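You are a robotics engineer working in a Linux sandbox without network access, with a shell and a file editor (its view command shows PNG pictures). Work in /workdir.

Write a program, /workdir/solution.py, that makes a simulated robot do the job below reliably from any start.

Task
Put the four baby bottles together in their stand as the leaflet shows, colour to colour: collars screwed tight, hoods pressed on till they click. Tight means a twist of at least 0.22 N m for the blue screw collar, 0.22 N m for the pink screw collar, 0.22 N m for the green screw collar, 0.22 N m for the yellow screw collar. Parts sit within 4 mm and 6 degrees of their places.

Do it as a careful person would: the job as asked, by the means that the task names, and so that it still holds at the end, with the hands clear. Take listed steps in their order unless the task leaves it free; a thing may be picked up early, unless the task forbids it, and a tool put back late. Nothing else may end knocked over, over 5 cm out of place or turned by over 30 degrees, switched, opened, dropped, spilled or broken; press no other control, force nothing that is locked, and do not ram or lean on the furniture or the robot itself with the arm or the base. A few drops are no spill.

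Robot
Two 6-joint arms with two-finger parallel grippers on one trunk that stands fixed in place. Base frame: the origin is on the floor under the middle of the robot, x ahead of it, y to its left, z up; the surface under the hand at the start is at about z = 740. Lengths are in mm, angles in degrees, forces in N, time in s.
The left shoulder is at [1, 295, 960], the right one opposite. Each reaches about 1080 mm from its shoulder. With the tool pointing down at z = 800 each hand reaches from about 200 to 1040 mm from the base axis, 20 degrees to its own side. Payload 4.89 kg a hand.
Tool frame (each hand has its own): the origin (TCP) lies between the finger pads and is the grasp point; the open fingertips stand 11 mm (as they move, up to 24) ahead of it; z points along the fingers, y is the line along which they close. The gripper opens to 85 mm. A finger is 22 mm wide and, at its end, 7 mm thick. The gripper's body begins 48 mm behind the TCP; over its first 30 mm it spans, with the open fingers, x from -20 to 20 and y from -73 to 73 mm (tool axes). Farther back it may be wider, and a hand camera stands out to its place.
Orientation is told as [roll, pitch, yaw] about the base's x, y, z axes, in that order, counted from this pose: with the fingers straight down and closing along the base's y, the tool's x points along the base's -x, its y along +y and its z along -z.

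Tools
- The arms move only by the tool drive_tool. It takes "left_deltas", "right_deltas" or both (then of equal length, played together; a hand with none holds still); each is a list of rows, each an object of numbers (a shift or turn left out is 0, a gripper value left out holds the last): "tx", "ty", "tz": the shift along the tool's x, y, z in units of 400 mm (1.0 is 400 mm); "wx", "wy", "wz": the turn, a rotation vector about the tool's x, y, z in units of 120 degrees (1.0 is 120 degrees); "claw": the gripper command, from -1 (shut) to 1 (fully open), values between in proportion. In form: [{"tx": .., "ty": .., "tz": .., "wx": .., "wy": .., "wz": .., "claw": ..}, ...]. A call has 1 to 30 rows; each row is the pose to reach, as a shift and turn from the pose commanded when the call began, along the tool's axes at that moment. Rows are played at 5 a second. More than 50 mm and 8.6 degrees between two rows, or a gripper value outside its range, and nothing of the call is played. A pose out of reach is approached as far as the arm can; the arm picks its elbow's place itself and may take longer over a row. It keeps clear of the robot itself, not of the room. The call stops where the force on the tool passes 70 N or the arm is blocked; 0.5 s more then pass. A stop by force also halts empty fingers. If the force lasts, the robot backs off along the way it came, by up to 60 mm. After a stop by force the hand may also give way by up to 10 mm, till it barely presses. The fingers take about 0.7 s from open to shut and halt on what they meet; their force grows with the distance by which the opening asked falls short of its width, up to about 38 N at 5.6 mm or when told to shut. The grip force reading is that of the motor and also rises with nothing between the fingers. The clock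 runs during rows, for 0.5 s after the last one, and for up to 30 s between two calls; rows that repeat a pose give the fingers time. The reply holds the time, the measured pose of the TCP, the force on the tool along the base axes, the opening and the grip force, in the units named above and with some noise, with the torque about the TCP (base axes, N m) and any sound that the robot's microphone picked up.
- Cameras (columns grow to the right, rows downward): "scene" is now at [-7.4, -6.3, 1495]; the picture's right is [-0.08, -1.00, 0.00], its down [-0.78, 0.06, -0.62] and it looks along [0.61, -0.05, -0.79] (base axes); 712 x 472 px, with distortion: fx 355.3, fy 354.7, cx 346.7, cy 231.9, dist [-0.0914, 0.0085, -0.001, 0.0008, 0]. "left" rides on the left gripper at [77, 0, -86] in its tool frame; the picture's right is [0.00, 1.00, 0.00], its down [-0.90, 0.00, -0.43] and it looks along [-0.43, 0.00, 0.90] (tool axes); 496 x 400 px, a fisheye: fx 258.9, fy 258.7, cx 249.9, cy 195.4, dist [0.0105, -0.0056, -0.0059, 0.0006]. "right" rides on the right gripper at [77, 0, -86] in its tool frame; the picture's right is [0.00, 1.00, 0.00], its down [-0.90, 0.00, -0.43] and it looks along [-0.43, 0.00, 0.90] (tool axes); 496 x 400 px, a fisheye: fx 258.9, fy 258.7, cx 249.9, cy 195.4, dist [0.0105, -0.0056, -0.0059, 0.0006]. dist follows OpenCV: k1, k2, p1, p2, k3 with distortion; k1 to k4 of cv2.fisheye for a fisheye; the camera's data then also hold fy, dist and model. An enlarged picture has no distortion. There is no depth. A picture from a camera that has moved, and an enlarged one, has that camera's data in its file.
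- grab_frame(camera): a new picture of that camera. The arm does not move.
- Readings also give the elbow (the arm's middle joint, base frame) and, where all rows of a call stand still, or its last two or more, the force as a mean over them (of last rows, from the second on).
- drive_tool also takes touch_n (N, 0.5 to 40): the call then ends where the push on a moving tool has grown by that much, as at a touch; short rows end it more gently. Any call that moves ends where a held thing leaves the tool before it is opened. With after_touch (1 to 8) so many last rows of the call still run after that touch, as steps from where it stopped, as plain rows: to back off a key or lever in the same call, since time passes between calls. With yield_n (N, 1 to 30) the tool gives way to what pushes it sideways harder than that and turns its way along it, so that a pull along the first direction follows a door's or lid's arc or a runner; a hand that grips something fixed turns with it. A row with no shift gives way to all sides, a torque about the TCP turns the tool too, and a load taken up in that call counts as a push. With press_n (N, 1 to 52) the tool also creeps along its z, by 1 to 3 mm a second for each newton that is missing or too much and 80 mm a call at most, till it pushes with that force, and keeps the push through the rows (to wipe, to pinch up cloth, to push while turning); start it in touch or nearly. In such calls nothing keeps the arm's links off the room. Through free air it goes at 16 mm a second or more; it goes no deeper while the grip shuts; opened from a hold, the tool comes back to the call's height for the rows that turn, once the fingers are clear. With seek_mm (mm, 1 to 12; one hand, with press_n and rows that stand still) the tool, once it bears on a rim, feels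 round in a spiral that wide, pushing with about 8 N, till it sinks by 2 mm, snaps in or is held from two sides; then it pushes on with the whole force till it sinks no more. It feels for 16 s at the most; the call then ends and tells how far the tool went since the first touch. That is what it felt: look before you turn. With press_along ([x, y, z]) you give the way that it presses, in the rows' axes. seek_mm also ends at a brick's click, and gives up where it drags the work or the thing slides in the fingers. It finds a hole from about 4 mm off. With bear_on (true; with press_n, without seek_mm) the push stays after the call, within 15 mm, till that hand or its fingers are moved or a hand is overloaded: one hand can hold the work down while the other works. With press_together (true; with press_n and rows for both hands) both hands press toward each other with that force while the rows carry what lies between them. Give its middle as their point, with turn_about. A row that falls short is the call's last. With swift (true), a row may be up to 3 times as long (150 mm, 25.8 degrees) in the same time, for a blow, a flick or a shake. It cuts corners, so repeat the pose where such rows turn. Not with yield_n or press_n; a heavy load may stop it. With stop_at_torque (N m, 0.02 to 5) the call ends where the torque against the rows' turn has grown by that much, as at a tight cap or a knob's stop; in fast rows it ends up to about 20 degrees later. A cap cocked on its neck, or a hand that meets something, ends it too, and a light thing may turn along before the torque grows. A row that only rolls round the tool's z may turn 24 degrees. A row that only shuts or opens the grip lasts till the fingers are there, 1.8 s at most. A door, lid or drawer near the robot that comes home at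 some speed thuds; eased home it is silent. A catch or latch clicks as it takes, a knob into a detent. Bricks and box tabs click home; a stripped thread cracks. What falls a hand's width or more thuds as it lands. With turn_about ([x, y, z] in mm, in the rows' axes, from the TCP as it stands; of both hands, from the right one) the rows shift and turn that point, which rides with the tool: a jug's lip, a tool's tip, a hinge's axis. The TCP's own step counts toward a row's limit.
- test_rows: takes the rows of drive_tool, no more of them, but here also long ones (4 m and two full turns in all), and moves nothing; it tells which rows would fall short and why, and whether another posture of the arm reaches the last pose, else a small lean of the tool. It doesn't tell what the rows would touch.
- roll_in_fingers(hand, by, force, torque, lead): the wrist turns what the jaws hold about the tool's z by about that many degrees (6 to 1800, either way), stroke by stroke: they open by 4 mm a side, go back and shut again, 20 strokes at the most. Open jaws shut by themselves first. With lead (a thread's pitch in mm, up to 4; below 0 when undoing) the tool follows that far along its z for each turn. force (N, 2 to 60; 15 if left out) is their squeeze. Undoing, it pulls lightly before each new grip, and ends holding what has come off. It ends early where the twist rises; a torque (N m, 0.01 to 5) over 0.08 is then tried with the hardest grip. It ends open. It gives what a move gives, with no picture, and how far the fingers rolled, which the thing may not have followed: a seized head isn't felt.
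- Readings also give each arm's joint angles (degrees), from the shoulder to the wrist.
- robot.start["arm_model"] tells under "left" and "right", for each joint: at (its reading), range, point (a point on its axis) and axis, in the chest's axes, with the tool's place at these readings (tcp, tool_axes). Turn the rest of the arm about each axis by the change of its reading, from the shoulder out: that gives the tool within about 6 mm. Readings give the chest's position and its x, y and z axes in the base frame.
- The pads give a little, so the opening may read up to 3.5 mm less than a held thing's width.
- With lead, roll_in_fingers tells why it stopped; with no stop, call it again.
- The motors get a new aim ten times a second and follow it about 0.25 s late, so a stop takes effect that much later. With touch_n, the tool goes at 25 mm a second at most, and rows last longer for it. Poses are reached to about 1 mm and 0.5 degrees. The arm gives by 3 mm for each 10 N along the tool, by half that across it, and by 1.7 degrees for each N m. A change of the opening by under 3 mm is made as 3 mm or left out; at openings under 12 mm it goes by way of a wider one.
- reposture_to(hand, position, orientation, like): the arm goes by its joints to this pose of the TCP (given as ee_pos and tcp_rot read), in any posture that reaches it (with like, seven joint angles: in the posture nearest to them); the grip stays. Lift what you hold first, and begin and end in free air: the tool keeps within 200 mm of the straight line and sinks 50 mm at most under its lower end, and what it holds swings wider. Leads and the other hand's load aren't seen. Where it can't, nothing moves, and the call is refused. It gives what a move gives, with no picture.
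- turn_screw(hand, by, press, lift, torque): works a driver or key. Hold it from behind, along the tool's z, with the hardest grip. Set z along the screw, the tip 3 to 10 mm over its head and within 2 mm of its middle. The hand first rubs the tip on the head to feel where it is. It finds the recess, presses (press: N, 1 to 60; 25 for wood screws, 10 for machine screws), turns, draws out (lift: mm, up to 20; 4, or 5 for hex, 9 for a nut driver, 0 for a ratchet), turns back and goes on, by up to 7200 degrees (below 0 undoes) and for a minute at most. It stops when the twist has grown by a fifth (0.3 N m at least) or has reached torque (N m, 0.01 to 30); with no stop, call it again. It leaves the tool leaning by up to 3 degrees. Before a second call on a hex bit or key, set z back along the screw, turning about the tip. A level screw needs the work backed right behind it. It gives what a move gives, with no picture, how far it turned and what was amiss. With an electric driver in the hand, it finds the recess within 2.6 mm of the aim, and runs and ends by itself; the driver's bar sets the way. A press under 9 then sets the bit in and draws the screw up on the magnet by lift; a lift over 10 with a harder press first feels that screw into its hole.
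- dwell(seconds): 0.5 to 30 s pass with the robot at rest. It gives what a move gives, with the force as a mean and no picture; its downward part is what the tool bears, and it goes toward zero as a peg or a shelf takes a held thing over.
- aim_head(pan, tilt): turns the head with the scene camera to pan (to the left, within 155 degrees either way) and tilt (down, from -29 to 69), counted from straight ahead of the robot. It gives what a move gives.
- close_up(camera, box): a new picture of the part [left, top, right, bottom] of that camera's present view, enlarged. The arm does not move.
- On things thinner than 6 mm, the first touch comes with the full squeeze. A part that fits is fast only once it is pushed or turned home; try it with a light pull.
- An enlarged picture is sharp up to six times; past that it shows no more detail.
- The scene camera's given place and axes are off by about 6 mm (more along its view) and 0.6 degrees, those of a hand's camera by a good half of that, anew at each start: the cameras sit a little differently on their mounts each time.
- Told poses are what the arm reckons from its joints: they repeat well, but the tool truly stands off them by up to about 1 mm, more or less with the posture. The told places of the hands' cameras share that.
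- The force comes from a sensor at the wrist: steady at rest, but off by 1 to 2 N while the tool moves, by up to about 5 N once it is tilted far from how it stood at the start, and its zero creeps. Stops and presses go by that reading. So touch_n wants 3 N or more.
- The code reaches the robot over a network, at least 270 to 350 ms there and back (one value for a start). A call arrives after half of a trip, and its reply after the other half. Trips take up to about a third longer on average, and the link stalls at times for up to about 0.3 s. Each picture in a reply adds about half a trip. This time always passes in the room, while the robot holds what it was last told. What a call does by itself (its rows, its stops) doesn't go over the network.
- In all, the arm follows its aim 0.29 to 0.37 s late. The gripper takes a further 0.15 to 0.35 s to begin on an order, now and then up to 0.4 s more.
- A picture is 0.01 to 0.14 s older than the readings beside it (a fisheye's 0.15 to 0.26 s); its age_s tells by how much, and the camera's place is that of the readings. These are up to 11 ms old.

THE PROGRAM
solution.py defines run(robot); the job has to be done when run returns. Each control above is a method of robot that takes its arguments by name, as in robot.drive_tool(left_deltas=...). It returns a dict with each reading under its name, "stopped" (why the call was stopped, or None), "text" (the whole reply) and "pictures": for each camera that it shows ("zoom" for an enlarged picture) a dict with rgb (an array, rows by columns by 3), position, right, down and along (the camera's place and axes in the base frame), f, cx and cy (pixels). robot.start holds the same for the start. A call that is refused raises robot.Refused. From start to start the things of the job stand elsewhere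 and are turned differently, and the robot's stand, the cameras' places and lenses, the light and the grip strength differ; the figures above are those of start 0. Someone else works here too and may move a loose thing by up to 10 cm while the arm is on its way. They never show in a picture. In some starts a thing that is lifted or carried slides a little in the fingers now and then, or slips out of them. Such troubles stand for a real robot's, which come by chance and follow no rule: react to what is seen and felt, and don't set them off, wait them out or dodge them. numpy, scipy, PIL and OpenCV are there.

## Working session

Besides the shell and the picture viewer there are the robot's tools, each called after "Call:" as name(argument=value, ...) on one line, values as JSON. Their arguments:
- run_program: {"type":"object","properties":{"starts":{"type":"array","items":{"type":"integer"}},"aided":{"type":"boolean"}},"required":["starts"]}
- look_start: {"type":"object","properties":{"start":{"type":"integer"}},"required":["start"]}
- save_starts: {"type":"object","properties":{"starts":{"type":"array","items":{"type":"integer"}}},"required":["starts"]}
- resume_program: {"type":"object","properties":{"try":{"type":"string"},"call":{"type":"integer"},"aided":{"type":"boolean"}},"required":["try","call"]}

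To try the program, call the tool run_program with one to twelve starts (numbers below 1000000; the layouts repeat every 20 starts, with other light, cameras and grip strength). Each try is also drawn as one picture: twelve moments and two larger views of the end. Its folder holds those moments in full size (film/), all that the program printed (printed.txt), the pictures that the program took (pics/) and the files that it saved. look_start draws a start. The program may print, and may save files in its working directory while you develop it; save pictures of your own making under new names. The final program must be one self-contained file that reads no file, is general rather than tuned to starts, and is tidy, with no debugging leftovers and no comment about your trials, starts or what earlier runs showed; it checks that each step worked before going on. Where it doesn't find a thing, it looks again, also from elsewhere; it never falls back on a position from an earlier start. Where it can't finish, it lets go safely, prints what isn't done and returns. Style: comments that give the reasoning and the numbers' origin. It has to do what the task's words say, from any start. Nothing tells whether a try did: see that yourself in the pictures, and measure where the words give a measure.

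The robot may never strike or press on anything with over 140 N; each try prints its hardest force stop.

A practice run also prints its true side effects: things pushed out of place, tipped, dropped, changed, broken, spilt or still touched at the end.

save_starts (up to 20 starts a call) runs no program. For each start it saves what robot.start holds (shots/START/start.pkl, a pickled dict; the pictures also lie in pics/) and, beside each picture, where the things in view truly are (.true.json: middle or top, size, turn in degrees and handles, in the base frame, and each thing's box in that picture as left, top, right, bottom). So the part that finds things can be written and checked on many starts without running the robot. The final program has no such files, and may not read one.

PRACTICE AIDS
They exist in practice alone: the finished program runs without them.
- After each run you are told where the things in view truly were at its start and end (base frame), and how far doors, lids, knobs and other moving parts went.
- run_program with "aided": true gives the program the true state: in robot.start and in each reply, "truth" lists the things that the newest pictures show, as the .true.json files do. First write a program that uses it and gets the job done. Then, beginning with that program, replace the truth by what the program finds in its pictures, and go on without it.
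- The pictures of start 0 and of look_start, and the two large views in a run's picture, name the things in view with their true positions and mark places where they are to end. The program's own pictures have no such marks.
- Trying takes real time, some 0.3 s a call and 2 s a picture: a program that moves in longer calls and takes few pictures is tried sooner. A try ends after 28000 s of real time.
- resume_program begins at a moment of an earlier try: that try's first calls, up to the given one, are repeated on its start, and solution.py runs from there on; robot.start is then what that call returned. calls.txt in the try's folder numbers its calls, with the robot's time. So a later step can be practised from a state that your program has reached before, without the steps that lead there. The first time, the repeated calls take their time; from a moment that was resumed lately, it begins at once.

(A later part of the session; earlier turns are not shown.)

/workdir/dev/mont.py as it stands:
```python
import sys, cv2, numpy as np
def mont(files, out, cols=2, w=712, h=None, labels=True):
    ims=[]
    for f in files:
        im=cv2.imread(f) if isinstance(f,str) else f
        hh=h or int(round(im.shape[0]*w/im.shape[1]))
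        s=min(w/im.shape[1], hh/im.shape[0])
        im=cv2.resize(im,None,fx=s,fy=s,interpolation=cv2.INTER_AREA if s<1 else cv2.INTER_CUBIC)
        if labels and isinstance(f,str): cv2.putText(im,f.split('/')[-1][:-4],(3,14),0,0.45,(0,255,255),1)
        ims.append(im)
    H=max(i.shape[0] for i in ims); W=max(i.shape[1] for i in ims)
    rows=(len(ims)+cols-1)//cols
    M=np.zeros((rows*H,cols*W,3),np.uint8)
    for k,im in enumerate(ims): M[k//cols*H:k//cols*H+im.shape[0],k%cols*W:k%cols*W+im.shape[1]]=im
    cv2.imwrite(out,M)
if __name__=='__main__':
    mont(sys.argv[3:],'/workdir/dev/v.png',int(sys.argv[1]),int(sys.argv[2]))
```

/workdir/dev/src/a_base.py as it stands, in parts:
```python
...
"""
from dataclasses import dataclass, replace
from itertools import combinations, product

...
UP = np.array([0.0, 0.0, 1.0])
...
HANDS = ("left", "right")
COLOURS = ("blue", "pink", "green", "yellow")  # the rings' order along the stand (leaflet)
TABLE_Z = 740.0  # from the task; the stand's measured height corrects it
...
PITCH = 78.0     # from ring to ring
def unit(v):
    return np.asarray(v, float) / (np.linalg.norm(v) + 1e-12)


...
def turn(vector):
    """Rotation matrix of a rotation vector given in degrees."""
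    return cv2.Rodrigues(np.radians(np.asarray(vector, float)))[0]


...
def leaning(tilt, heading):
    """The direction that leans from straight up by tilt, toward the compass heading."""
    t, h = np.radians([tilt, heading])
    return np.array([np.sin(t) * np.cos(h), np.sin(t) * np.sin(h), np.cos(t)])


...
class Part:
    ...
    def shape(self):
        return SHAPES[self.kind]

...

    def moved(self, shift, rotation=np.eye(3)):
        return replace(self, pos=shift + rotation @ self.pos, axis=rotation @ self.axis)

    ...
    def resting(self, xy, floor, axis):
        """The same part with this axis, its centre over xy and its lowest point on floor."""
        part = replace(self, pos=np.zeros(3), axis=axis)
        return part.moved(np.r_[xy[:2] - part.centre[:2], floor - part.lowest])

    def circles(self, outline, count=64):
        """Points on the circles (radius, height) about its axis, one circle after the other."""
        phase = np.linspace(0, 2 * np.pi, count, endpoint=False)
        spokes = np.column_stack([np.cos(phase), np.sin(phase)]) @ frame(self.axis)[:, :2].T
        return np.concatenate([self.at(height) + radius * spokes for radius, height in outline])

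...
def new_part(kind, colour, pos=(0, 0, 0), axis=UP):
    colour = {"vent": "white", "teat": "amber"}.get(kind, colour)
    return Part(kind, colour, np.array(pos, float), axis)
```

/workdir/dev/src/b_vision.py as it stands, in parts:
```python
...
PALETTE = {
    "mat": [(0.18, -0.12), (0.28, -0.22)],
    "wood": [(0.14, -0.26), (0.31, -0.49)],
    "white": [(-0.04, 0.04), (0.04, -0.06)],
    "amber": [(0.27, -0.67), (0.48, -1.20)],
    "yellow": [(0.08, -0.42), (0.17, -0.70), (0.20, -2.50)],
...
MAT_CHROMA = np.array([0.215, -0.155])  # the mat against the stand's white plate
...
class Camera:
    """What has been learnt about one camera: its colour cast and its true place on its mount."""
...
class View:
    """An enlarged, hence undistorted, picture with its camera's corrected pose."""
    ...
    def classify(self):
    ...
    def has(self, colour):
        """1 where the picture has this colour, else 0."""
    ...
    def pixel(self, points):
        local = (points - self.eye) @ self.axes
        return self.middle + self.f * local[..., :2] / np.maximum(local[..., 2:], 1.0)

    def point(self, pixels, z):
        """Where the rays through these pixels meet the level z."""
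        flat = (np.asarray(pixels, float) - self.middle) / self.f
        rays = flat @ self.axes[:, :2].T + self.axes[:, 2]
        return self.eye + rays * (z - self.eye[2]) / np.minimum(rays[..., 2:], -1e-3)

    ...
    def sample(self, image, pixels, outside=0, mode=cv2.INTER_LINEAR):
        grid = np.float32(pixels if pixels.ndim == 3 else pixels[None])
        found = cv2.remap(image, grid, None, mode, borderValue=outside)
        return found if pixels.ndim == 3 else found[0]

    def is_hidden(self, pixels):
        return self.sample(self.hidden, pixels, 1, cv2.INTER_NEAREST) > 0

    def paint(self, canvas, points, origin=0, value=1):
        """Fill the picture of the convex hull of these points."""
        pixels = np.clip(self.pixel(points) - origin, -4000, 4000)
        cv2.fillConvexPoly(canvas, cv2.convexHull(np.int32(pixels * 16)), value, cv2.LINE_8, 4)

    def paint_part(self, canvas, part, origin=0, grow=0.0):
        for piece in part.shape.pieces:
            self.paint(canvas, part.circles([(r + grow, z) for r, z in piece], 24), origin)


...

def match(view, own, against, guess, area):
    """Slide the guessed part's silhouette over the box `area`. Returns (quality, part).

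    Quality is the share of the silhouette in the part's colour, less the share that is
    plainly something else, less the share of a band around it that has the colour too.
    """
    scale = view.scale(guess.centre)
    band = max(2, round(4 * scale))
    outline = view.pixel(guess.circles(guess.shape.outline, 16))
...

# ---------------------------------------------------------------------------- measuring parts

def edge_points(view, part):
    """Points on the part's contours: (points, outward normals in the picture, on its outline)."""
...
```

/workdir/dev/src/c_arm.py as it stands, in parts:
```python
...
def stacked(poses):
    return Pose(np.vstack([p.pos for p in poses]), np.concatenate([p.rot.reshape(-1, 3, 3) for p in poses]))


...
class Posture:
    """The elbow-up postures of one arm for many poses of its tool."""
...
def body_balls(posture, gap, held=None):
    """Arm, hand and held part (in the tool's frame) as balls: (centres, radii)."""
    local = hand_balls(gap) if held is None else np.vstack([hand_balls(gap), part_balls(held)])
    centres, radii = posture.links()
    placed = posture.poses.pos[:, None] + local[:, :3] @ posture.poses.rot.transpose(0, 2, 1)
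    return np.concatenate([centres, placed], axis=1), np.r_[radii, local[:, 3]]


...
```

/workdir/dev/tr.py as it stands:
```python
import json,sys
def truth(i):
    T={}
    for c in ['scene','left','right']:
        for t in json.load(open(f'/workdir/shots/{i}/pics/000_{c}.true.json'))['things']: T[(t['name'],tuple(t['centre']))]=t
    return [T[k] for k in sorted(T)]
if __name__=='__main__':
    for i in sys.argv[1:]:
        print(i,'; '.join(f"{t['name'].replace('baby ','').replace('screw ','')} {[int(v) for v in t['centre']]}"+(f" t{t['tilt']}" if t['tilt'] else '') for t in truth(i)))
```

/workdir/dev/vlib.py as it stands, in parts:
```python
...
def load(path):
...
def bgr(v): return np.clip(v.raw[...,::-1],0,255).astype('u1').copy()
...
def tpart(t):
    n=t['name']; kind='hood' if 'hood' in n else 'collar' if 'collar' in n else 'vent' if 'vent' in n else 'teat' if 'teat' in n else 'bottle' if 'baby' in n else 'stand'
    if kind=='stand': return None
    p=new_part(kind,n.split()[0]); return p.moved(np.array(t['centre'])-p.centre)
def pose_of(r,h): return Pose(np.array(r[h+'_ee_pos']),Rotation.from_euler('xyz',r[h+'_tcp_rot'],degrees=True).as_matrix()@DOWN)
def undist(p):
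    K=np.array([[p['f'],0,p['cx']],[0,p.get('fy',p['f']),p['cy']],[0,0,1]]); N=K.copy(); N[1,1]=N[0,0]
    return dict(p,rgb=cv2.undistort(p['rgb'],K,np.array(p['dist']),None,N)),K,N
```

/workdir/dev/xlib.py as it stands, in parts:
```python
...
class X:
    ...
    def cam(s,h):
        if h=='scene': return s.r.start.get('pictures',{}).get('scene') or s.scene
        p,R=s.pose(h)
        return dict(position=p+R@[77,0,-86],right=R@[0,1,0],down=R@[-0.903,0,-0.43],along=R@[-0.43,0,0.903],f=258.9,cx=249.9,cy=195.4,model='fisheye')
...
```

```bash
cd /workdir && cat > dev/src/d_bench.py <<'E'


# ---------------------------------------------------------------------------- the table

CELL = 4.0  # of the maps seen from above
GRID = np.stack(np.meshgrid(np.arange(100, 1500, CELL), np.arange(-1100, 1100, CELL), indexing="ij"), axis=-1)
PLATE_HALF = (158.0, 44.0)
# The leaflet is an A3 board that leans back by 29 degrees, so its top is 144 behind its foot.
LEAFLET_WIDTH, LEAFLET_BACK, LEAFLET_HEIGHT = 420.0, 144.0, 260.0


class NotDone(Exception):
    """A step that cannot be finished."""


class Patch:
    """A rectangle on the level; heading is that of its first axis."""

    def __init__(self, centre, heading, half):
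        self.centre, self.heading, self.half = np.array(centre[:2], float), heading, np.array(half, float)
        self.axes = turn(heading * UP)[:2, :2]

    def local(self, points):
        return (points[..., :2] - self.centre) @ self.axes

    def place(self, along, across, z):
        return np.r_[self.centre + self.axes @ [along, across], z]

    def beyond(self, points):
        """How far the points lie outside; negative inside."""
        return (np.abs(self.local(points)) - self.half).max(axis=-1)

    def corners(self, z, grow=0.0):
        return np.array([self.place(*((self.half + grow) * sign), z) for sign in product((-1, 1), repeat=2)])


def from_above(view, mask, z):
    """Map of a mask, for things at the level z."""
    pixels = view.pixel(np.dstack([GRID, np.full(GRID.shape[:2], z)]))
    return view.sample(np.float32(mask) * (view.hidden == 0), pixels)


def largest(mask, gaps, thin):
    """The largest region of a map, with gaps closed and thin parts cut off (sizes in mm)."""
    mask = np.uint8(mask)
    for operation, size in ((cv2.MORPH_CLOSE, gaps), (cv2.MORPH_OPEN, thin)):
        mask = cv2.morphologyEx(mask, operation, np.ones((2 * round(size / CELL / 2) + 1,) * 2))
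    count, regions, boxes, _ = cv2.connectedComponentsWithStats(mask)
    if count < 2:
        raise NotDone("the table, the mat or the leaflet is not in view")
    return regions == 1 + np.argmax(boxes[1:, 4])


def guess_cast(view):
    """The colour cast that puts most pixels on mat, wood and white at once."""
    chroma = view.chroma[(view.value > 50) & (view.hidden == 0)] + view.camera.cast
    counts = np.histogram2d(*chroma.T, bins=200, range=[[-1, 1], [-1, 1]])[0]
    counts = cv2.GaussianBlur(counts, (0, 0), 3)
    anchors = [np.round(np.mean(PALETTE[name], axis=0) * 100).astype(int) + 70 for name in ("mat", "wood", "white")]
    score = np.prod([counts[a:a + 61, b:b + 61] for a, b in anchors], axis=0)
    return (np.array(np.unravel_index(score.argmax(), score.shape)) - 30) / 100


class Bench:
    """All that is known of the table and the things on it."""

    def __init__(self):
        self.table = self.mat = self.leaflet = self.plate = None
        self.loose = []
        self.stacks = {}  # for each colour its ring and the parts that sit in it so far

    def map_table(self, view):
        """Find the mat, the table and the leaflet in a picture of the whole table."""
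        mat = largest(from_above(view, view.has("mat"), TABLE_Z + MAT) > 0.5, 0, 30)
        centre, size, heading = cv2.minAreaRect(np.float32(GRID[mat]))
        heading = (heading + 45) % 90 - 45
        self.mat = Patch(centre, heading, (min(size) / 2 + CELL / 2, max(size) / 2 + CELL / 2))
        local = self.mat.local(GRID)
        wood = from_above(view, view.has("wood"), TABLE_Z) > 0.5
        top = largest((wood | (self.mat.beyond(GRID) < 0)) & (local[..., 0] > -self.mat.half[0] - 60), 12, 30)
        # Things on the table hide bits of its edges, so each is taken where most rows end.
        low, high = [], []
        for axis in (0, 1):
            values = np.ma.array(local[..., axis], mask=~top)
            low.append(np.percentile(values.min(axis=axis).compressed(), 25))
            high.append(np.percentile(values.max(axis=axis).compressed(), 75))
        self.table = Patch(self.mat.place(*np.add(low, high) / 2, 0), heading, np.subtract(high, low) / 2)
        white = from_above(view, view.has("white"), TABLE_Z) > 0.5
        board = largest(white & (self.table.beyond(GRID) < -20) & (self.mat.beyond(GRID) > -10), 28, 80)
        foot = GRID[board.argmax(axis=0), np.arange(board.shape[1])][board.any(axis=0)]
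        half = len(foot) // 2
        rise = foot[-half:] - foot[:half]
        heading = -np.degrees(np.arctan(np.median(rise[:, 0] / rise[:, 1])))
        frame_of_foot = Patch((0, 0), heading, (0, 0))
        back, side = frame_of_foot.local(foot).T
        side = side[np.abs(back - np.median(back)) < 12]
        # If an end of the foot is hidden, the board may reach that much farther either way.
        width = max(np.ptp(side), 2 * LEAFLET_WIDTH - np.ptp(side))
        centre = frame_of_foot.place(np.median(back) + LEAFLET_BACK / 2, (side.min() + side.max()) / 2, 0)
        self.leaflet = Patch(centre, heading, (LEAFLET_BACK / 2, width / 2))

    def balance(self, view):
        """Take the camera's colour cast from the mat."""
        on_mat = GRID[self.mat.beyond(GRID) < -15]
        pixels = view.pixel(np.column_stack([on_mat, np.full(len(on_mat), TABLE_Z + MAT)]))
        pixels = pixels[~view.is_hidden(pixels) & (view.sample(view.value, pixels) > 35)]
        if len(pixels) > 200:
            view.camera.cast += np.median(view.sample(view.chroma, pixels), axis=0) - MAT_CHROMA
            view.classify()

    def find_stand(self, view):
        """Find the white plate with its four rings, empty or full."""
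        floor = TABLE_Z + MAT + PLATE
        maps = [from_above(view, view.has("white"), floor)]
        maps += [from_above(view, view.has(colour), floor + SHAPES["ring"].height) for colour in COLOURS]
        span = np.arange(-44, 45) * CELL
        cells = np.stack(np.meshgrid(span, span, indexing="ij"), axis=-1)
        best = 0.0, None
        for heading in range(0, 360, 3):
            plate = Patch((0, 0), heading, PLATE_HALF)
            spans = [np.linalg.norm(plate.local(cells) - [(k - 1.5) * PITCH, 0], axis=-1) for k in range(4)]
            beyond = plate.beyond(cells)
            shapes = [((beyond < 0) & (np.min(spans, axis=0) > 34), (beyond > 4) & (beyond < 16))]
            shapes += [(np.abs(span - 26) < 4, np.abs(span - 42) < 4) for span in spans]
            score = sum(cv2.filter2D(image, -1, np.float32(inside / inside.sum() - outside / outside.sum()))
                        for image, (inside, outside) in zip(maps, shapes)) * (self.table.beyond(GRID) < 0)
            if score.max() > best[0]:
                best = score.max(), Patch(GRID.reshape(-1, 2)[score.argmax()], heading, PLATE_HALF)
        if best[0] < 1.5:  # of 5
            raise NotDone("the stand is not in view")
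        self.set_stand(best[1])

    def set_stand(self, plate):
        """Put the stand there, with all that sits in it."""
        self.plate = plate
        for index, colour in enumerate(COLOURS):
            ring = new_part("ring", colour, plate.place((index - 1.5) * PITCH, 0, TABLE_Z + MAT + PLATE))
            stack = self.stacks.get(colour, [ring])
            self.stacks[colour] = [part.moved(ring.pos - stack[0].pos) for part in stack]

    def floor(self, point):
        """The height on which a thing at this place rests."""
        if self.plate.beyond(point) < 0:
            return TABLE_Z + MAT + PLATE
        return TABLE_Z + (MAT if self.mat.beyond(point) < 0 else 0)

    @property
    def seated(self):
        return [part for stack in self.stacks.values() for part in stack]

    def wanted(self, colour):
        """The kinds of part in this colour class that are not all in the stand yet."""
        kinds = {"white": ["vent"], "amber": ["teat"]}.get(colour, ["bottle", "collar", "hood"])
        seated = [part.kind for part in self.seated if part.colour == colour]
        return [kind for kind in kinds if seated.count(kind) < (1 if colour in COLOURS else 4)]

    def fixtures(self, view, colour):
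        """Where the picture shows things, other than loose parts, that may have this colour."""
        mask = np.ones_like(view.hidden)
        view.paint(mask, self.table.corners(TABLE_Z, -4), value=0)
        board = self.leaflet.corners(TABLE_Z, 5)
        board[2:, 2] += LEAFLET_HEIGHT + 10
        view.paint(mask, board)
        if colour == "white":
            view.paint(mask, np.vstack([self.plate.corners(TABLE_Z + MAT + k * PLATE, 4) for k in (0, 1)]))
        for part in self.seated:
            view.paint_part(mask, part, grow=3)
        return mask

    def update(self, view):
        """Bring the list of loose parts into line with this picture."""
        covered = np.zeros_like(view.hidden)  # by the parts found so far
        for colour in (*COLOURS, "amber", "white"):
            ignore = self.fixtures(view, colour)
            known = [part for part in self.loose if part.colour == colour]
            found, own = [], np.zeros_like(covered)
            # The rims of clear parts look white or amber, so those classes come last.
            blocked = ignore if colour in COLOURS else ignore | covered
            while options := candidates(view, colour, self.wanted(colour), self.floor, blocked | own, known):
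                for quality, part in options:
                    body = np.zeros_like(covered)
                    view.paint_part(body, part)
                    if quality > 0.5 and (body & own).sum() < 0.15 * body.sum() + (not found):
                        found.append(part)
                        view.paint_part(own, part, grow=2)
                if not any(part in found for _, part in options):
                    break
            covered |= own
            for part in known:
                pixels = view.pixel(part.circles(part.shape.outline, 12))
                in_sight = view.sample(view.hidden | ignore | covered, pixels, 1, cv2.INTER_NEAREST) == 0
                if in_sight.mean() > 0.8 or any(np.linalg.norm(part.centre - new.centre) < 30 for new in found):
                    self.loose.remove(part)
            self.loose += found

    def clearance(self, centres, radii, skip=()):
        """For each pose, how far its balls stay from (the floor, all else)."""
        z = centres[..., 2]
        # The mat's edge is known to a few mm only, and a guarded move can feel it.
        floor = TABLE_Z + MAT * (self.mat.beyond(centres) < -8)
        beside = np.maximum(self.table.beyond(centres) - 40, 0)
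        # Walls rise at the table's far and right edges; the trunk reaches to x = 130.
        walls = np.min(self.table.half - 15 - self.table.local(centres) * [1, -1], axis=-1)
        trunk = np.maximum(centres[..., 0] - 130, np.abs(centres[..., 1]) - 150) + 100 * (radii > 50)
        back, side = np.moveaxis(self.leaflet.local(centres), -1, 0)
        face = (z - TABLE_Z) * LEAFLET_BACK - (back + LEAFLET_BACK / 2) * LEAFLET_HEIGHT
        leaflet = np.max([face / np.hypot(LEAFLET_BACK, LEAFLET_HEIGHT), np.abs(side) - self.leaflet.half[1],
                          z - TABLE_Z - LEAFLET_HEIGHT, back - LEAFLET_BACK], axis=0) - 5
        plate = np.maximum(self.plate.beyond(centres), z - TABLE_Z - MAT - PLATE)
        ground = np.minimum(np.maximum(z - floor, beside), plate) - radii
        room = (np.min([walls, trunk, leaflet], axis=0) - radii).min(axis=1)
        for part in self.loose + self.seated:
            if part not in skip:
                room = np.minimum(room, distance_to(part, centres, radii))
        return ground.min(axis=1), room


def distance_to(part, centres, radii):
    """For each pose, how far its balls stay from the part; at most 60 is told."""
    out = centres - part.pos
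    height = out @ part.axis
    square = np.einsum("ijk,ijk->ij", out, out)
    near = square < (part.shape.height + part.shape.radius + 60 + radii) ** 2
    height, spoke = height[near], np.sqrt(np.maximum(square[near] - height[near] ** 2, 0))
    gaps = np.full(near.shape, np.inf)
    for radius, low, high in part.shape.drums:
        side, end = spoke - radius, np.maximum(low - height, height - high)
        gap = np.hypot(np.maximum(side, 0), np.maximum(end, 0)) + np.minimum(np.maximum(side, end), 0)
        gaps[near] = np.minimum(gaps[near], gap)
    return np.minimum((gaps - radii).min(axis=1), 60)


def hide_balls(view, centres, radii):
    """Mark where these balls of the robot cover the picture."""
    spokes = np.array([unit(v) for v in product((-1, 0, 1), repeat=3) if any(v)]) * 1.06
    for centre, radius in zip(centres, radii):
        if (centre - view.eye) @ view.axes[:, 2] > radius + 5:
            view.paint(view.hidden, centre + radius * spokes)
E
python3 - <<'E'
s=open('/workdir/dev/src/b_vision.py').read()
i=s.index('def match('); j=s.index('# ---------------------------------------------------------------------------- measuring')
s=s[:i]+'''def match(view, evidence, guess, area):
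    """Slide the guessed part's silhouette over the box `area`. Returns (quality, part).

    Quality is the share of the silhouette in the part's colour, less the share that is
    plainly something else, less the share of a band around it that has the colour too.
    """
    scale = view.scale(guess.centre)
    band = max(2, round(4 * scale))
    outline = view.pixel(guess.circles(guess.shape.outline, 16))
    low = np.floor(outline.min(axis=0)).astype(int) - 2 * band
    size = np.ceil(outline.max(axis=0)).astype(int) + 2 * band - low
    if size.max() > 1.5 * view.size.max():
        return -1.0, guess
    body = np.zeros(size[::-1], np.float32)
    view.paint_part(body, guess, low)
    near = cv2.dilate(body, np.ones((3, 3)))
    around = cv2.dilate(near, cv2.getStructuringElement(cv2.MORPH_ELLIPSE, (2 * band + 1,) * 2)) - near
    around /= around.sum()
    facing = unit(view.eye - guess.centre) @ guess.axis
    if guess.shape.hole and abs(facing) > 0.3:
        mouth = np.zeros_like(body)
        circle = (guess.shape.hole[0], guess.shape.height) if facing > 0 else (guess.shape.hole[1], 0)
        view.paint(mouth, guess.circles([circle], 24), low)
        body *= 1 - mouth
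        around += 0.4 * mouth / max(mouth.sum(), 1)
    corner = np.array(area[:2]) - size // 2
    extent = tuple(int(v) for v in np.array(area[2:]) + size)
    crop = np.float32([[1, 0, -corner[0]], [0, 1, -corner[1]]])
    own, against, known = (cv2.warpAffine(image, crop, extent, flags=cv2.INTER_NEAREST) for image in evidence)
    body /= max(body.sum(), 1)
    in_sight = np.maximum(cv2.matchTemplate(known, body, cv2.TM_CCORR), 0.4) ** 0.7
    quality = cv2.matchTemplate(own - against, body, cv2.TM_CCORR) / in_sight
    _, best, _, where = cv2.minMaxLoc(quality - cv2.matchTemplate(own, around, cv2.TM_CCORR))
    centre = view.point(view.pixel(guess.centre) + corner + where - low, guess.centre[2])
    return best, guess.moved(centre - guess.centre)


def resting_axes(kind):
    """Every way in which the part may lie, other than upright."""
    step = 15 if kind == "bottle" else 30
    return [leaning(tilt, heading) for tilt in SHAPES[kind].rests
            for heading in (range(0, 360, step) if tilt < 180 else [0])]


def candidates(view, colour, kinds, floor, ignore, expected=()):
    """All (quality, part) that could explain a patch of this colour, best first.

    floor(point) is the height that a part rests on; pixels in `ignore` count for nothing.
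    """
    known = (view.hidden | ignore) == 0
    patch = (view.has(colour) > 0) & known
    # Bare ground inside a silhouette refutes it; another colour may just stand in front.
    against = np.float32(np.where(view.has("mat") + view.has("wood") > 0, 0.6, 0.1) * (known & ~patch))
    count, regions, boxes, middles = cv2.connectedComponentsWithStats(np.uint8(patch))
    found = []
    for index in range(1, count):
        spot = view.point(middles[index], TABLE_Z + 25)
        if boxes[index, 4] < 250 * view.scale(spot) ** 2:  # half of a vent seen on edge
            continue
        # A collar's bore has the collar's colour, but is far darker than its outside.
        own = np.float32(patch & (view.value > 0.5 * np.median(view.value[regions == index])))
        evidence = own, against, np.float32(known)

        def tried(kind, axis):
            guess = new_part(kind, colour).resting(spot, floor(spot), axis)
            guess = guess.resting(view.point(middles[index], guess.centre[2]), floor(spot), axis)
            quality, part = match(view, evidence, guess, boxes[index, :4])
            # A tie goes to what was there before, and to upright.
            seen_before = any(old.kind == kind and np.linalg.norm(old.centre - part.centre) < 30 for old in expected)
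            return quality + 0.12 * seen_before - (0 if axis is UP else 0.05 if kind == "bottle" else 0.12), part

        upright = [tried(kind, UP) for kind in kinds]
        found += upright
        for kind, (quality, _) in zip(kinds, upright):
            if max(upright, key=lambda item: item[0])[0] < 0.78 or (kind == "bottle" and quality > 0.3):
                found += [tried(kind, axis) for axis in resting_axes(kind)]
    return sorted(found, key=lambda item: -item[0])


'''+s[j:]
open('/workdir/dev/src/b_vision.py','w').write(s)
E
cat >> dev/vlib.py <<'E'
def hide_robot(v,poses,gaps={'left':85,'right':85}):
    for h in HANDS:
        c,r=body_balls(Posture(h,stacked([poses[h]])),gaps[h]); hide_balls(v,c[0],r+12)
def show_bench(v,b,S=1):
    im=bgr(v); im[v.hidden>0]//=2
    if S!=1: im=cv2.resize(im,None,fx=S,fy=S,interpolation=cv2.INTER_CUBIC)
    brd=b.leaflet.corners(740); brd[2:,2]+=260
    for c in (b.table.corners(740),b.mat.corners(747),brd,b.plate.corners(757)):
        cv2.polylines(im,[np.int32(np.clip(v.pixel(c)*S,-3000,3000))[[0,1,3,2]]],True,(0,255,0),1)
    for p in b.loose+b.seated:
        pts,_,o=edge_points(v,p); u=v.pixel(pts[o])*S
        if len(u)>2 and np.abs(u).max()<3000:
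            cv2.polylines(im,[cv2.convexHull(np.int32(u))],True,(0,0,255),1)
            if p.kind!='ring': cv2.putText(im,p.kind[0].upper()+('%d'%p.tilt if p.tilt>1 else ''),tuple(np.int32(u.max(0))),0,.4,(255,255,255),1)
    return im
def compare(b,T):
    out=[]
    for t in T:
        tp=tpart(t)
        if tp is None: out.append('stand %s'%(b.plate.centre-t['centre'][:2]).round()); continue
        c=[p for p in b.loose if p.kind==tp.kind and p.colour==tp.colour and np.linalg.norm(p.centre-tp.centre)<40]
        if not c: out.append('MISS %s %s'%(tp,tp.centre))
        elif abs(c[0].tilt-t['tilt'])>40: out.append('TILT %s %d/%d'%(tp,c[0].tilt,t['tilt']))
    from collections import Counter
    n=Counter(str(p) for p in b.loose); out.append(str(len(b.loose))+str({k:v for k,v in n.items() if v!=(4 if k in('vent','teat') else 1)}))
    return '; '.join(out)
E
cat > dev/t4.py <<'E'
exec(open('/workdir/dev/vlib.py').read())
from tr import truth
ims=[]
for s in (20,22,24,27,29,38):
    P=pickle.load(open(f'runs/010_start{s}/pics.pkl','rb')); cam=Camera(); t0=time.time()
    V=[View(undist(P[0])[0],cam)]+[View(p,cam) for p in P if p['tag']=='tile']
    for v in V: hide_robot(v,{h:pose_of(P[0]['state'],h) for h in HANDS})
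    b=Bench(); cam.cast=guess_cast(V[0]); c0=cam.cast.copy(); V[0].classify(); b.map_table(V[0]); b.balance(V[0]); b.map_table(V[0]); t1=time.time(); b.find_stand(V[0]); t2=time.time()
    for v in V[1:]: v.classify(); b.update(v)
    print(s,c0,cam.cast,'mat',b.mat.centre,b.mat.half,'%.1f'%b.mat.heading,'table',b.table.centre-b.mat.centre,b.table.half,'leaf',b.leaflet.half,'%.1f %.1f %.1f'%(t1-t0,t2-t1,time.time()-t2)); print('   ',compare(b,truth(s%20)))
    ims.append(show_bench(V[0],b,2)[60:760,100:1400])
mont(ims,'dev/v.png',2,950)
E
python3 dev/t4.py
```

```text
20 [-0.04  0.03] [-0.03  0.  ] mat [562.  10.] [180. 408.] 0.0 table [180.  54.] [402. 648.] leaf [ 72.   214.69] 0.3 7.1 2.3
    MISS blue bottle [680. 322. 797.]; stand [-3.  0.]; TILT teat 109/0; 23{'blue hood': 2, 'vent': 7}
22 [0. 0.] [ 0.   -0.02] mat [496.  14.] [178. 408.] 0.0 table [178.  54.] [394. 648.] leaf [ 72.   210.43] 0.3 8.0 2.0
    MISS vent [322. 131. 753.]; stand [-16.   6.]; MISS teat [ 321. -109.  763.]; 19{'green collar': 2, 'teat': 3}
24 [ 0.07 -0.08] [ 0.09 -0.12] mat [506.   6.] [180. 412.] 0.0 table [178.   2.] [396. 600.] leaf [ 72.   227.97] 0.3 7.1 1.4
    stand [-8. -2.]; 20{}
27 [ 0.05 -0.04] [ 0.06 -0.06] mat [550. -82.] [180. 408.] 0.0 table [174. 102.] [396. 700.] leaf [ 72. 210.] 0.3 6.9 1.6
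    TILT vent 144/0; stand [-14.  10.]; MISS green bottle [705. 129. 797.]; MISS teat [369. -34. 762.]; 20{'green hood': 2, 'vent': 5, 'teat': 3}
29 [ 0.   -0.02] [ 0.01 -0.04] mat [806.  -2.] [180. 408.] 0.0 table [170. 132.] [408. 730.] leaf [ 72.   217.65] 0.3 6.9 2.6
    stand [ -8. -10.]; MISS green bottle [938. 181. 797.]; 21{'vent': 5, 'green collar': 2}
38 [0.   0.01] [ 0.01 -0.01] mat [611.57 -97.49] [181.05 408.62] 0.4 table [178.32  94.47] [401.3  687.21] leaf [ 72.   214.09] 0.3 6.8 2.0
    TILT vent 144/36; stand [-4. -6.]; MISS green bottle [ 772. -138.  797.]; 27{'green hood': 2, 'vent': 11}
```

View /workdir/dev/v.png

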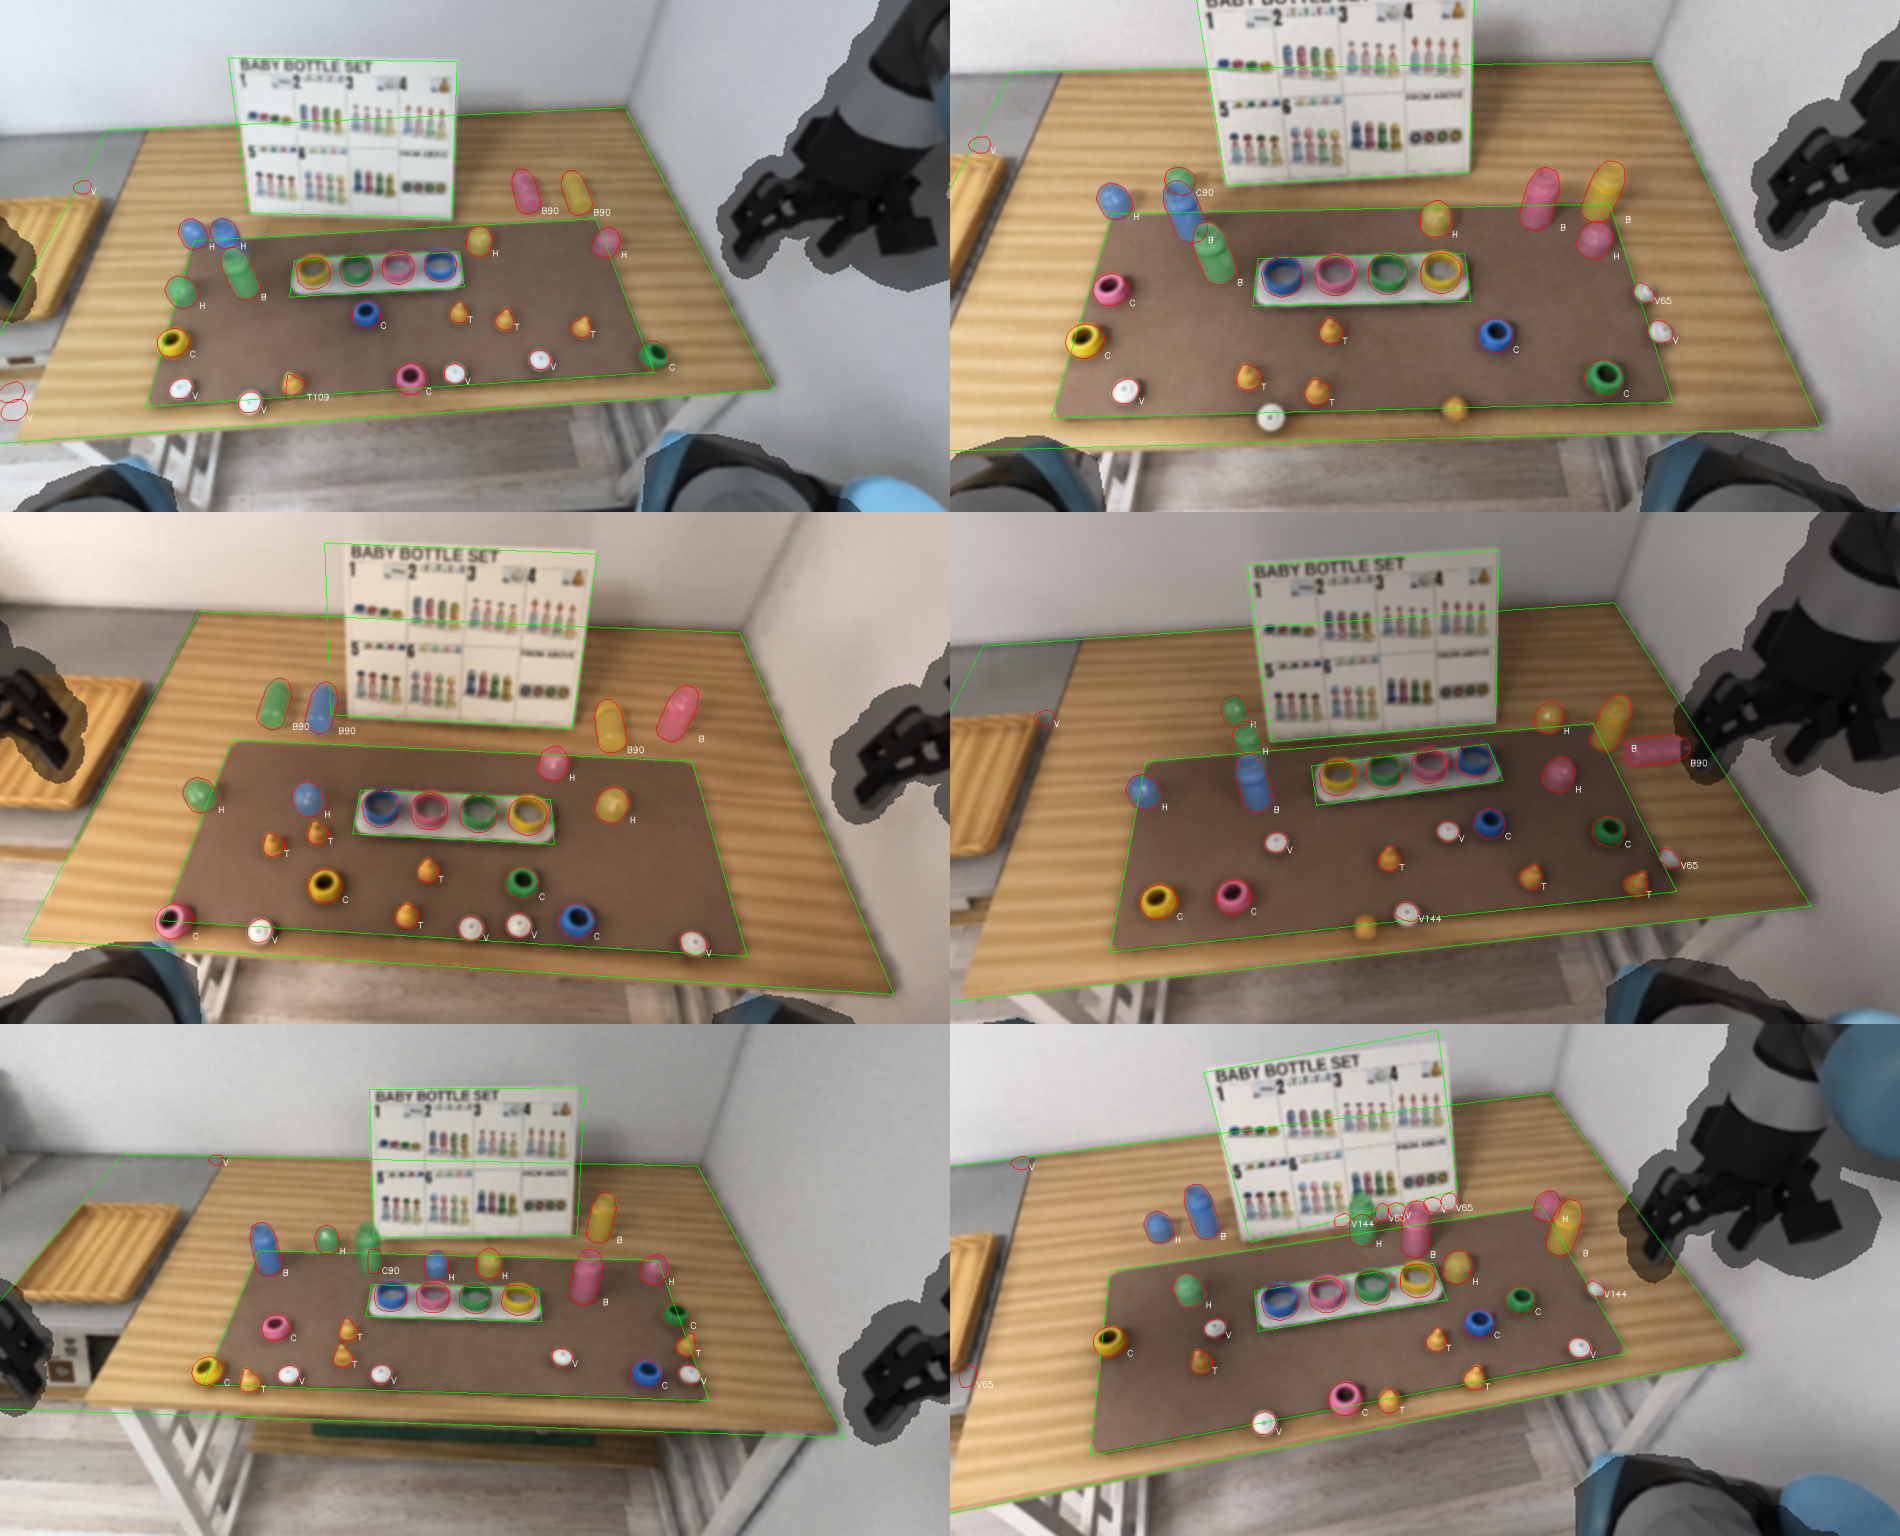

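```bash
cd /workdir && python3 - <<'E'
s=open('dev/src/d_bench.py').read()
i=s.index('        # Things on the table hide bits'); j=s.index('    def balance(')
s=s[:i]+'''        # Things hide bits of the table's edges, so each is taken where most rows end. The
        # mat lies in the middle of its width, and the right edge is the clear one.
        ahead, across = (np.ma.array(local[..., axis], mask=~top) for axis in (0, 1))
        near = np.percentile(ahead.min(axis=0).compressed(), 25)
        far = np.percentile(ahead.max(axis=0).compressed(), 75)
        right = np.percentile(across.min(axis=1).compressed(), 25)
        self.table = Patch(self.mat.place((near + far) / 2, 0, 0), heading, ((far - near) / 2, -right))
        self.find_leaflet(view)

    def find_leaflet(self, view):
        """Fit the board's foot and lower sides to the big white patch behind the mat."""
        white = from_above(view, view.has("white"), TABLE_Z) > 0.5
        board = largest(white & (self.table.beyond(GRID) < -20) & (self.mat.beyond(GRID) > -10), 28, 80)
        foot = GRID[board.argmax(axis=0), np.arange(board.shape[1])][board.any(axis=0)]
        foot = np.median(foot[foot[:, 0] < np.median(foot[:, 0]) + 25], axis=0)
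        shifts = np.array(list(product(np.arange(-21, 22, 3), np.arange(-60, 61, 3), [0])))[:, None]
        slope = unit([LEAFLET_BACK, 0, LEAFLET_HEIGHT])

        def border(inset):
            half = LEAFLET_WIDTH / 2 - inset
            return np.array([inset * slope + [0, y, 0] for y in np.linspace(-200, 200, 40)]
                            + [up * slope + [0, y, 0] for y in (-half, half) for up in range(10, 130, 8)])

        best = -2.0, None
        for heading in range(-15, 16):
            rotation = turn(heading * UP)
            inside, outside = (view.sample(view.has("white"), view.pixel(
                np.r_[foot, TABLE_Z] + shifts + border(inset) @ rotation.T)).mean(axis=1) for inset in (4, -4))
            score = inside - outside
            if score.max() > best[0]:
                centre = foot + (shifts[score.argmax(), 0] + rotation[:, 0] * LEAFLET_BACK / 2)[:2]
                best = score.max(), Patch(centre, heading, (LEAFLET_BACK / 2, LEAFLET_WIDTH / 2))
        self.leaflet = best[1]

'''+s[j:]
i=s.index('        maps = [from_above(view, view.has("white"), floor)]'); j=s.index('    def set_stand(')
s=s[:i]+'''        spoke = CELL * np.hypot(*np.mgrid[-12:13, -12:13])
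        wall, around = (np.float32(band / band.sum()) for band in (abs(spoke - 26) < 4, abs(spoke - 39) < 4))
        white = cv2.filter2D(from_above(view, view.has("white"), floor), -1, around)
        rings = [cv2.filter2D(from_above(view, view.has(colour), floor + 20), -1, wall - 0.5 * around) + 0.5 * white
                 for colour in COLOURS]
        best = 0.0, None
        for heading in range(0, 360, 2):
            step = leaning(90, heading)[:2] * PITCH / CELL
            score = (self.table.beyond(GRID) < 0) * sum(
                np.roll(ring, np.round((1.5 - k) * step).astype(int), (0, 1)) for k, ring in enumerate(rings))
            if score.max() > best[0]:
                best = score.max(), Patch(GRID.reshape(-1, 2)[score.argmax()], heading, PLATE_HALF)
        if best[0] < 2:  # of 6
            raise NotDone("the stand is not in view")
        self.set_stand(best[1])

'''.replace("score = (self.table.beyond(GRID) < 0) * sum(","score = on_table * sum(").replace("        best = 0.0, None\n","        best, on_table = (0.0, None), self.table.beyond(GRID) < 0\n")+s[j:]
i=s.index('    def wanted('); j=s.index('    def fixtures(')
s=s[:i]+'''    def wanted(self, colour):
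        """The kinds of the parts in this colour class that are not in the stand yet."""
        kinds = {"white": ["vent"] * 4, "amber": ["teat"] * 4}.get(colour, ["bottle", "collar", "hood"])
        return list((Counter(kinds) - Counter(part.kind for part in self.seated if part.colour == colour)).elements())

'''+s[j:]
i=s.index('    def update('); j=s.index('    def clearance(')
s=s[:i]+'''    def update(self, view):
        """Bring the list of loose parts into line with this picture."""
        covered = np.zeros_like(view.hidden)  # by the parts found so far
        plain = view.has("mat") + view.has("wood") + view.has("white") > 0
        # The rims of clear parts look white or amber, so those classes come last.
        for colour in (*COLOURS, "amber", "white"):
            ignore = self.fixtures(view, colour) | (0 if colour in COLOURS else covered)
            blind = view.hidden | ignore | ~(plain | (view.has(colour) > 0))
            known = [part for part in self.loose if part.colour == colour]
            in_sight = [part for part in known if view.sample(
                blind, view.pixel(part.circles(part.shape.outline, 12)), 1, cv2.INTER_NEAREST).mean() < 0.25]
            wanted, found = self.wanted(colour), []

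            def merit(option):
                """A large part explains more; one that is known to lie elsewhere is unlikely."""
                quality, part = option
                if any(old.kind == part.kind and old.is_near(part) for old in known):
                    quality += 0.15
                elif sum(old.kind == part.kind and old not in in_sight for old in known) >= wanted.count(part.kind):
                    quality -= 0.2
                return (quality - 0.38) * (part.shape.height + 40)

            while options := candidates(view, colour, set(wanted), self.floor, ignore):
                best = max(options, key=merit)
                if merit(best) < 0:
                    break
                found.append(best[1])
                wanted.remove(best[1].kind)
                for mask in (ignore, covered):
                    view.paint_part(mask, best[1], grow=2)
            gone = in_sight + [old for old in known if any(old.is_near(new) for new in found)]
            self.loose = [part for part in self.loose if part not in gone] + found

'''+s[j:]
open('dev/src/d_bench.py','w').write(s)

s=open('dev/src/a_base.py').read()
s=s.replace("from dataclasses","from collections import Counter\nfrom dataclasses").replace("from itertools import combinations, product","from itertools import product")
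s=s.replace('''    def moved(self''','''    def is_near(self, other):
        """Whether both may be one thing: two things keep farther apart."""
        return np.linalg.norm(self.centre - other.centre) < 20 + 0.2 * max(self.shape.height, other.shape.height)

    def moved(self''')
open('dev/src/a_base.py','w').write(s)

s=open('dev/src/b_vision.py').read()
i=s.index('def candidates('); j=s.index('# ---------------------------------------------------------------------------- measuring')
s=s[:i]+'''def candidates(view, colour, kinds, floor, ignore):
    """Each (quality, part) that could explain a patch of this colour.

    floor(point) is the height that a part rests on; pixels in `ignore` count for nothing.
    """
    patch = (view.has(colour) > 0) & ((view.hidden | ignore) == 0)
    # Bare ground inside a silhouette refutes it; another colour may just stand in front.
    ground = (view.has("mat") + view.has("wood") > 0) & ((view.hidden | ignore) == 0)
    count, regions, boxes, middles = cv2.connectedComponentsWithStats(np.uint8(patch))
    found = []
    for index in range(1, count):
        spot = view.point(middles[index], TABLE_Z + 25)
        if boxes[index, 4] < 250 * view.scale(spot) ** 2:  # half of a vent seen on edge
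            continue
        # A collar's bore has the collar's colour, but is far darker than its outside.
        own = patch & (view.value > 0.5 * np.median(view.value[regions == index]))
        # White that goes on into the leaflet or the stand is no vent.
        spill = view.has(colour) if colour == "white" else own
        evidence = [np.float32(image) for image in (own - 0.5 * ground, patch | ground, spill)]

        def tried(kind, axis):
            guess = new_part(kind, colour).resting(spot, floor(spot), axis)
            guess = guess.resting(view.point(middles[index], guess.centre[2]), floor(spot), axis)
            quality, part = match(view, evidence, guess, boxes[index, :4])
            # Parts stand upright unless they have fallen, so a tie goes to upright.
            return quality - (0 if axis is UP else 0.05 if kind == "bottle" else 0.15), part

        upright = [tried(kind, UP) for kind in kinds]
        found += upright
        for quality, part in upright:
            if max(q for q, _ in upright) < 0.72 or (part.kind == "bottle" and quality > 0.3):
                found += [tried(part.kind, axis) for axis in resting_axes(part.kind)]
    return found


'''+s[j:]
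s=s.replace("own, against, known = (cv2","own, known, spill = (cv2").replace("cv2.matchTemplate(own - against, body","cv2.matchTemplate(own, body").replace("cv2.matchTemplate(own, around","cv2.matchTemplate(spill, around")
s=s.replace("np.maximum(cv2.matchTemplate(known, body, cv2.TM_CCORR), 0.4) ** 0.7","np.maximum(cv2.matchTemplate(known, body, cv2.TM_CCORR), 0.4) ** 0.55")
open('dev/src/b_vision.py','w').write(s)
E
sed -i 's/mont(ims,.dev\/v.png.,2,950)/mont(ims,"dev\/v.png",3,620)/' dev/t4.py
python3 dev/t4.py
cat > dev/t5.py <<'E'
exec(open('/workdir/dev/vlib.py').read())
from tr import truth
for s in range(20):
    r=pickle.load(open(f'shots/{s}/start.pkl','rb')); cam=Camera(); v=View(undist(r['pictures']['scene'])[0],cam)
    hide_robot(v,{h:pose_of(r,h) for h in HANDS})
    try:
        b=Bench(); cam.cast=guess_cast(v); c0=cam.cast.copy(); v.classify(); b.map_table(v); b.balance(v); b.map_table(v); b.find_stand(v)
        st=[t for t in truth(s) if 'stand' in t['name']][0]
        print(s,cam.cast,'mat',b.mat.half,'%.1f'%b.mat.heading,'table',b.table.half,'leaf',(b.leaflet.centre-b.mat.centre).round(),b.leaflet.heading,'stand',(b.plate.centre-st['centre'][:2]),b.plate.heading,st['yaw'])
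    except NotDone as e: print(s,e)
E
python3 dev/t5.py
```

```text
20 [-0.04  0.03] [-0.03  0.  ] mat [562.  10.] [180. 408.] 0.0 table [180.   0.] [402. 594.] leaf [ 72. 210.] 0.5 0.2 1.5
    stand [1. 0.]; 20{}
22 [0. 0.] [ 0.   -0.02] mat [496.  14.] [178. 408.] 0.0 table [178.   0.] [394. 594.] leaf [ 72. 210.] 0.6 0.2 1.7
    MISS vent [322. 131. 753.]; stand [-16.   6.]; MISS teat [ 321. -109.  763.]; 18{'teat': 3, 'vent': 3}
24 [ 0.07 -0.08] [ 0.09 -0.12] mat [506.   6.] [180. 412.] 0.0 table [178.   0.] [396. 598.] leaf [ 72. 210.] 0.5 0.2 1.6
    stand [-8. -2.]; 20{}
27 [ 0.05 -0.04] [ 0.06 -0.06] mat [550. -82.] [180. 408.] 0.0 table [174.   0.] [396. 598.] leaf [ 72. 210.] 0.5 0.2 1.5
    TILT vent 65/0; stand [-10.   6.]; MISS teat [369. -34. 762.]; 19{'teat': 3}
29 [ 0.   -0.02] [ 0.01 -0.04] mat [806.  -2.] [180. 408.] 0.0 table [170.   0.] [408. 598.] leaf [ 72. 210.] 0.5 0.2 1.9
    stand [  0. -10.]; MISS green bottle [938. 181. 797.]; 20{}
38 [0.   0.01] [ 0.01 -0.01] mat [611.57 -97.49] [181.05 408.62] 0.4 table [178.96   1.24] [401.3  593.98] leaf [ 72. 210.] 0.5 0.2 1.5
    TILT vent 144/36; stand [ 0. -6.]; TILT green bottle 90/0; 20{}
0 [-0.03 -0.03] mat [183.89 413.61] -1.1 table [404.63 598.55] leaf [308.  76.] -9 stand [5. 0.] 86 88.0
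1 [-0.02 -0.08] mat [182.42 411.72] 0.8 table [399.36 599.31] leaf [323. -60.] 1 stand [-8. -2.] 270 -90.0
2 [ 0.03 -0.05] mat [178. 406.] 0.0 table [398. 592.] leaf [325.  25.] 3 stand [ 4. -2.] 270 -90.0
3 [-0.04 -0.03] mat [182. 412.] 0.0 table [400. 602.] leaf [281. -41.] -1 stand [ 0. 10.] 270 -90.0
4 [-0.   -0.03] mat [182. 408.] 0.0 table [398. 594.] leaf [328. -52.] 0 stand [-4. 14.] 270 -90.0
5 [ 0.05 -0.06] mat [180. 410.] 0.0 table [400. 592.] leaf [307.  43.] -8 stand [0. 4.] 84 85.0
6 [-0.03 -0.01] mat [180. 406.] 0.0 table [394. 588.] leaf [318.  39.] -5 stand [-6.  6.] 270 -90.0
7 [-0.04 -0.03] mat [182. 406.] 0.0 table [398. 596.] leaf [280. -20.] 0 stand [-14.  -2.] 94 92.0
8 [-0.01 -0.03] mat [182. 412.] 0.0 table [402. 602.] leaf [308. -51.] 2 stand [-4.  7.] 270 -90.0
9 [ 0.02 -0.1 ] mat [170. 394.] 0.0 table [345.5 584. ] leaf [ 324. -113.] 3 stand [-36. -10.] 274 -90.0
10 [-0.01 -0.08] mat [182.65 410.17] -0.5 table [400.71 592.82] leaf [290. -25.] -1 stand [-4.  4.] 270 -90.0
11 [-0.01 -0.06] mat [178. 402.] 0.0 table [390. 584.] leaf [299.  46.] 0 stand [-10.   8.] 270 -90.0
12 [ 0.05 -0.07] mat [176. 400.] 0.0 table [388. 582.] leaf [302. -16.] 6 stand [-6.  2.] 270 -90.0
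13 [ 0.   -0.09] mat [176. 220.] 0.0 table [338. 770.] leaf [ 327. -233.] -3 stand [-8. -6.] 270 -90.0
14 [-0.   -0.02] mat [181.39 406.82] -0.4 table [404.6  591.77] leaf [309. -84.] -5 stand [-4.  6.] 270 -90.0
15 [-0.02 -0.01] mat [178. 402.] 0.0 table [394. 584.] leaf [329. -67.] 10 stand [-1. 12.] 94 92.0
16 [-0.01 -0.04] mat [182. 412.] 0.0 table [400. 602.] leaf [289.  86.] 2 stand [-8. -2.] 270 -90.0
17 [ 0.04 -0.03] mat [184. 412.] 0.0 table [406. 602.] leaf [311.  38.] -3 stand [0. 8.] 270 -90.0
18 [ 0.04 -0.1 ] mat [182.11 409.04] 0.7 table [399.23 593.05] leaf [ 307. -123.] 7 stand [ 0. 18.] 270 -90.0
19 [ 0.01 -0.  ] mat [180. 206.] 0.0 table [396. 388.] leaf [289. 156.] -6 stand [-6. -8.] 270 -90.0
```

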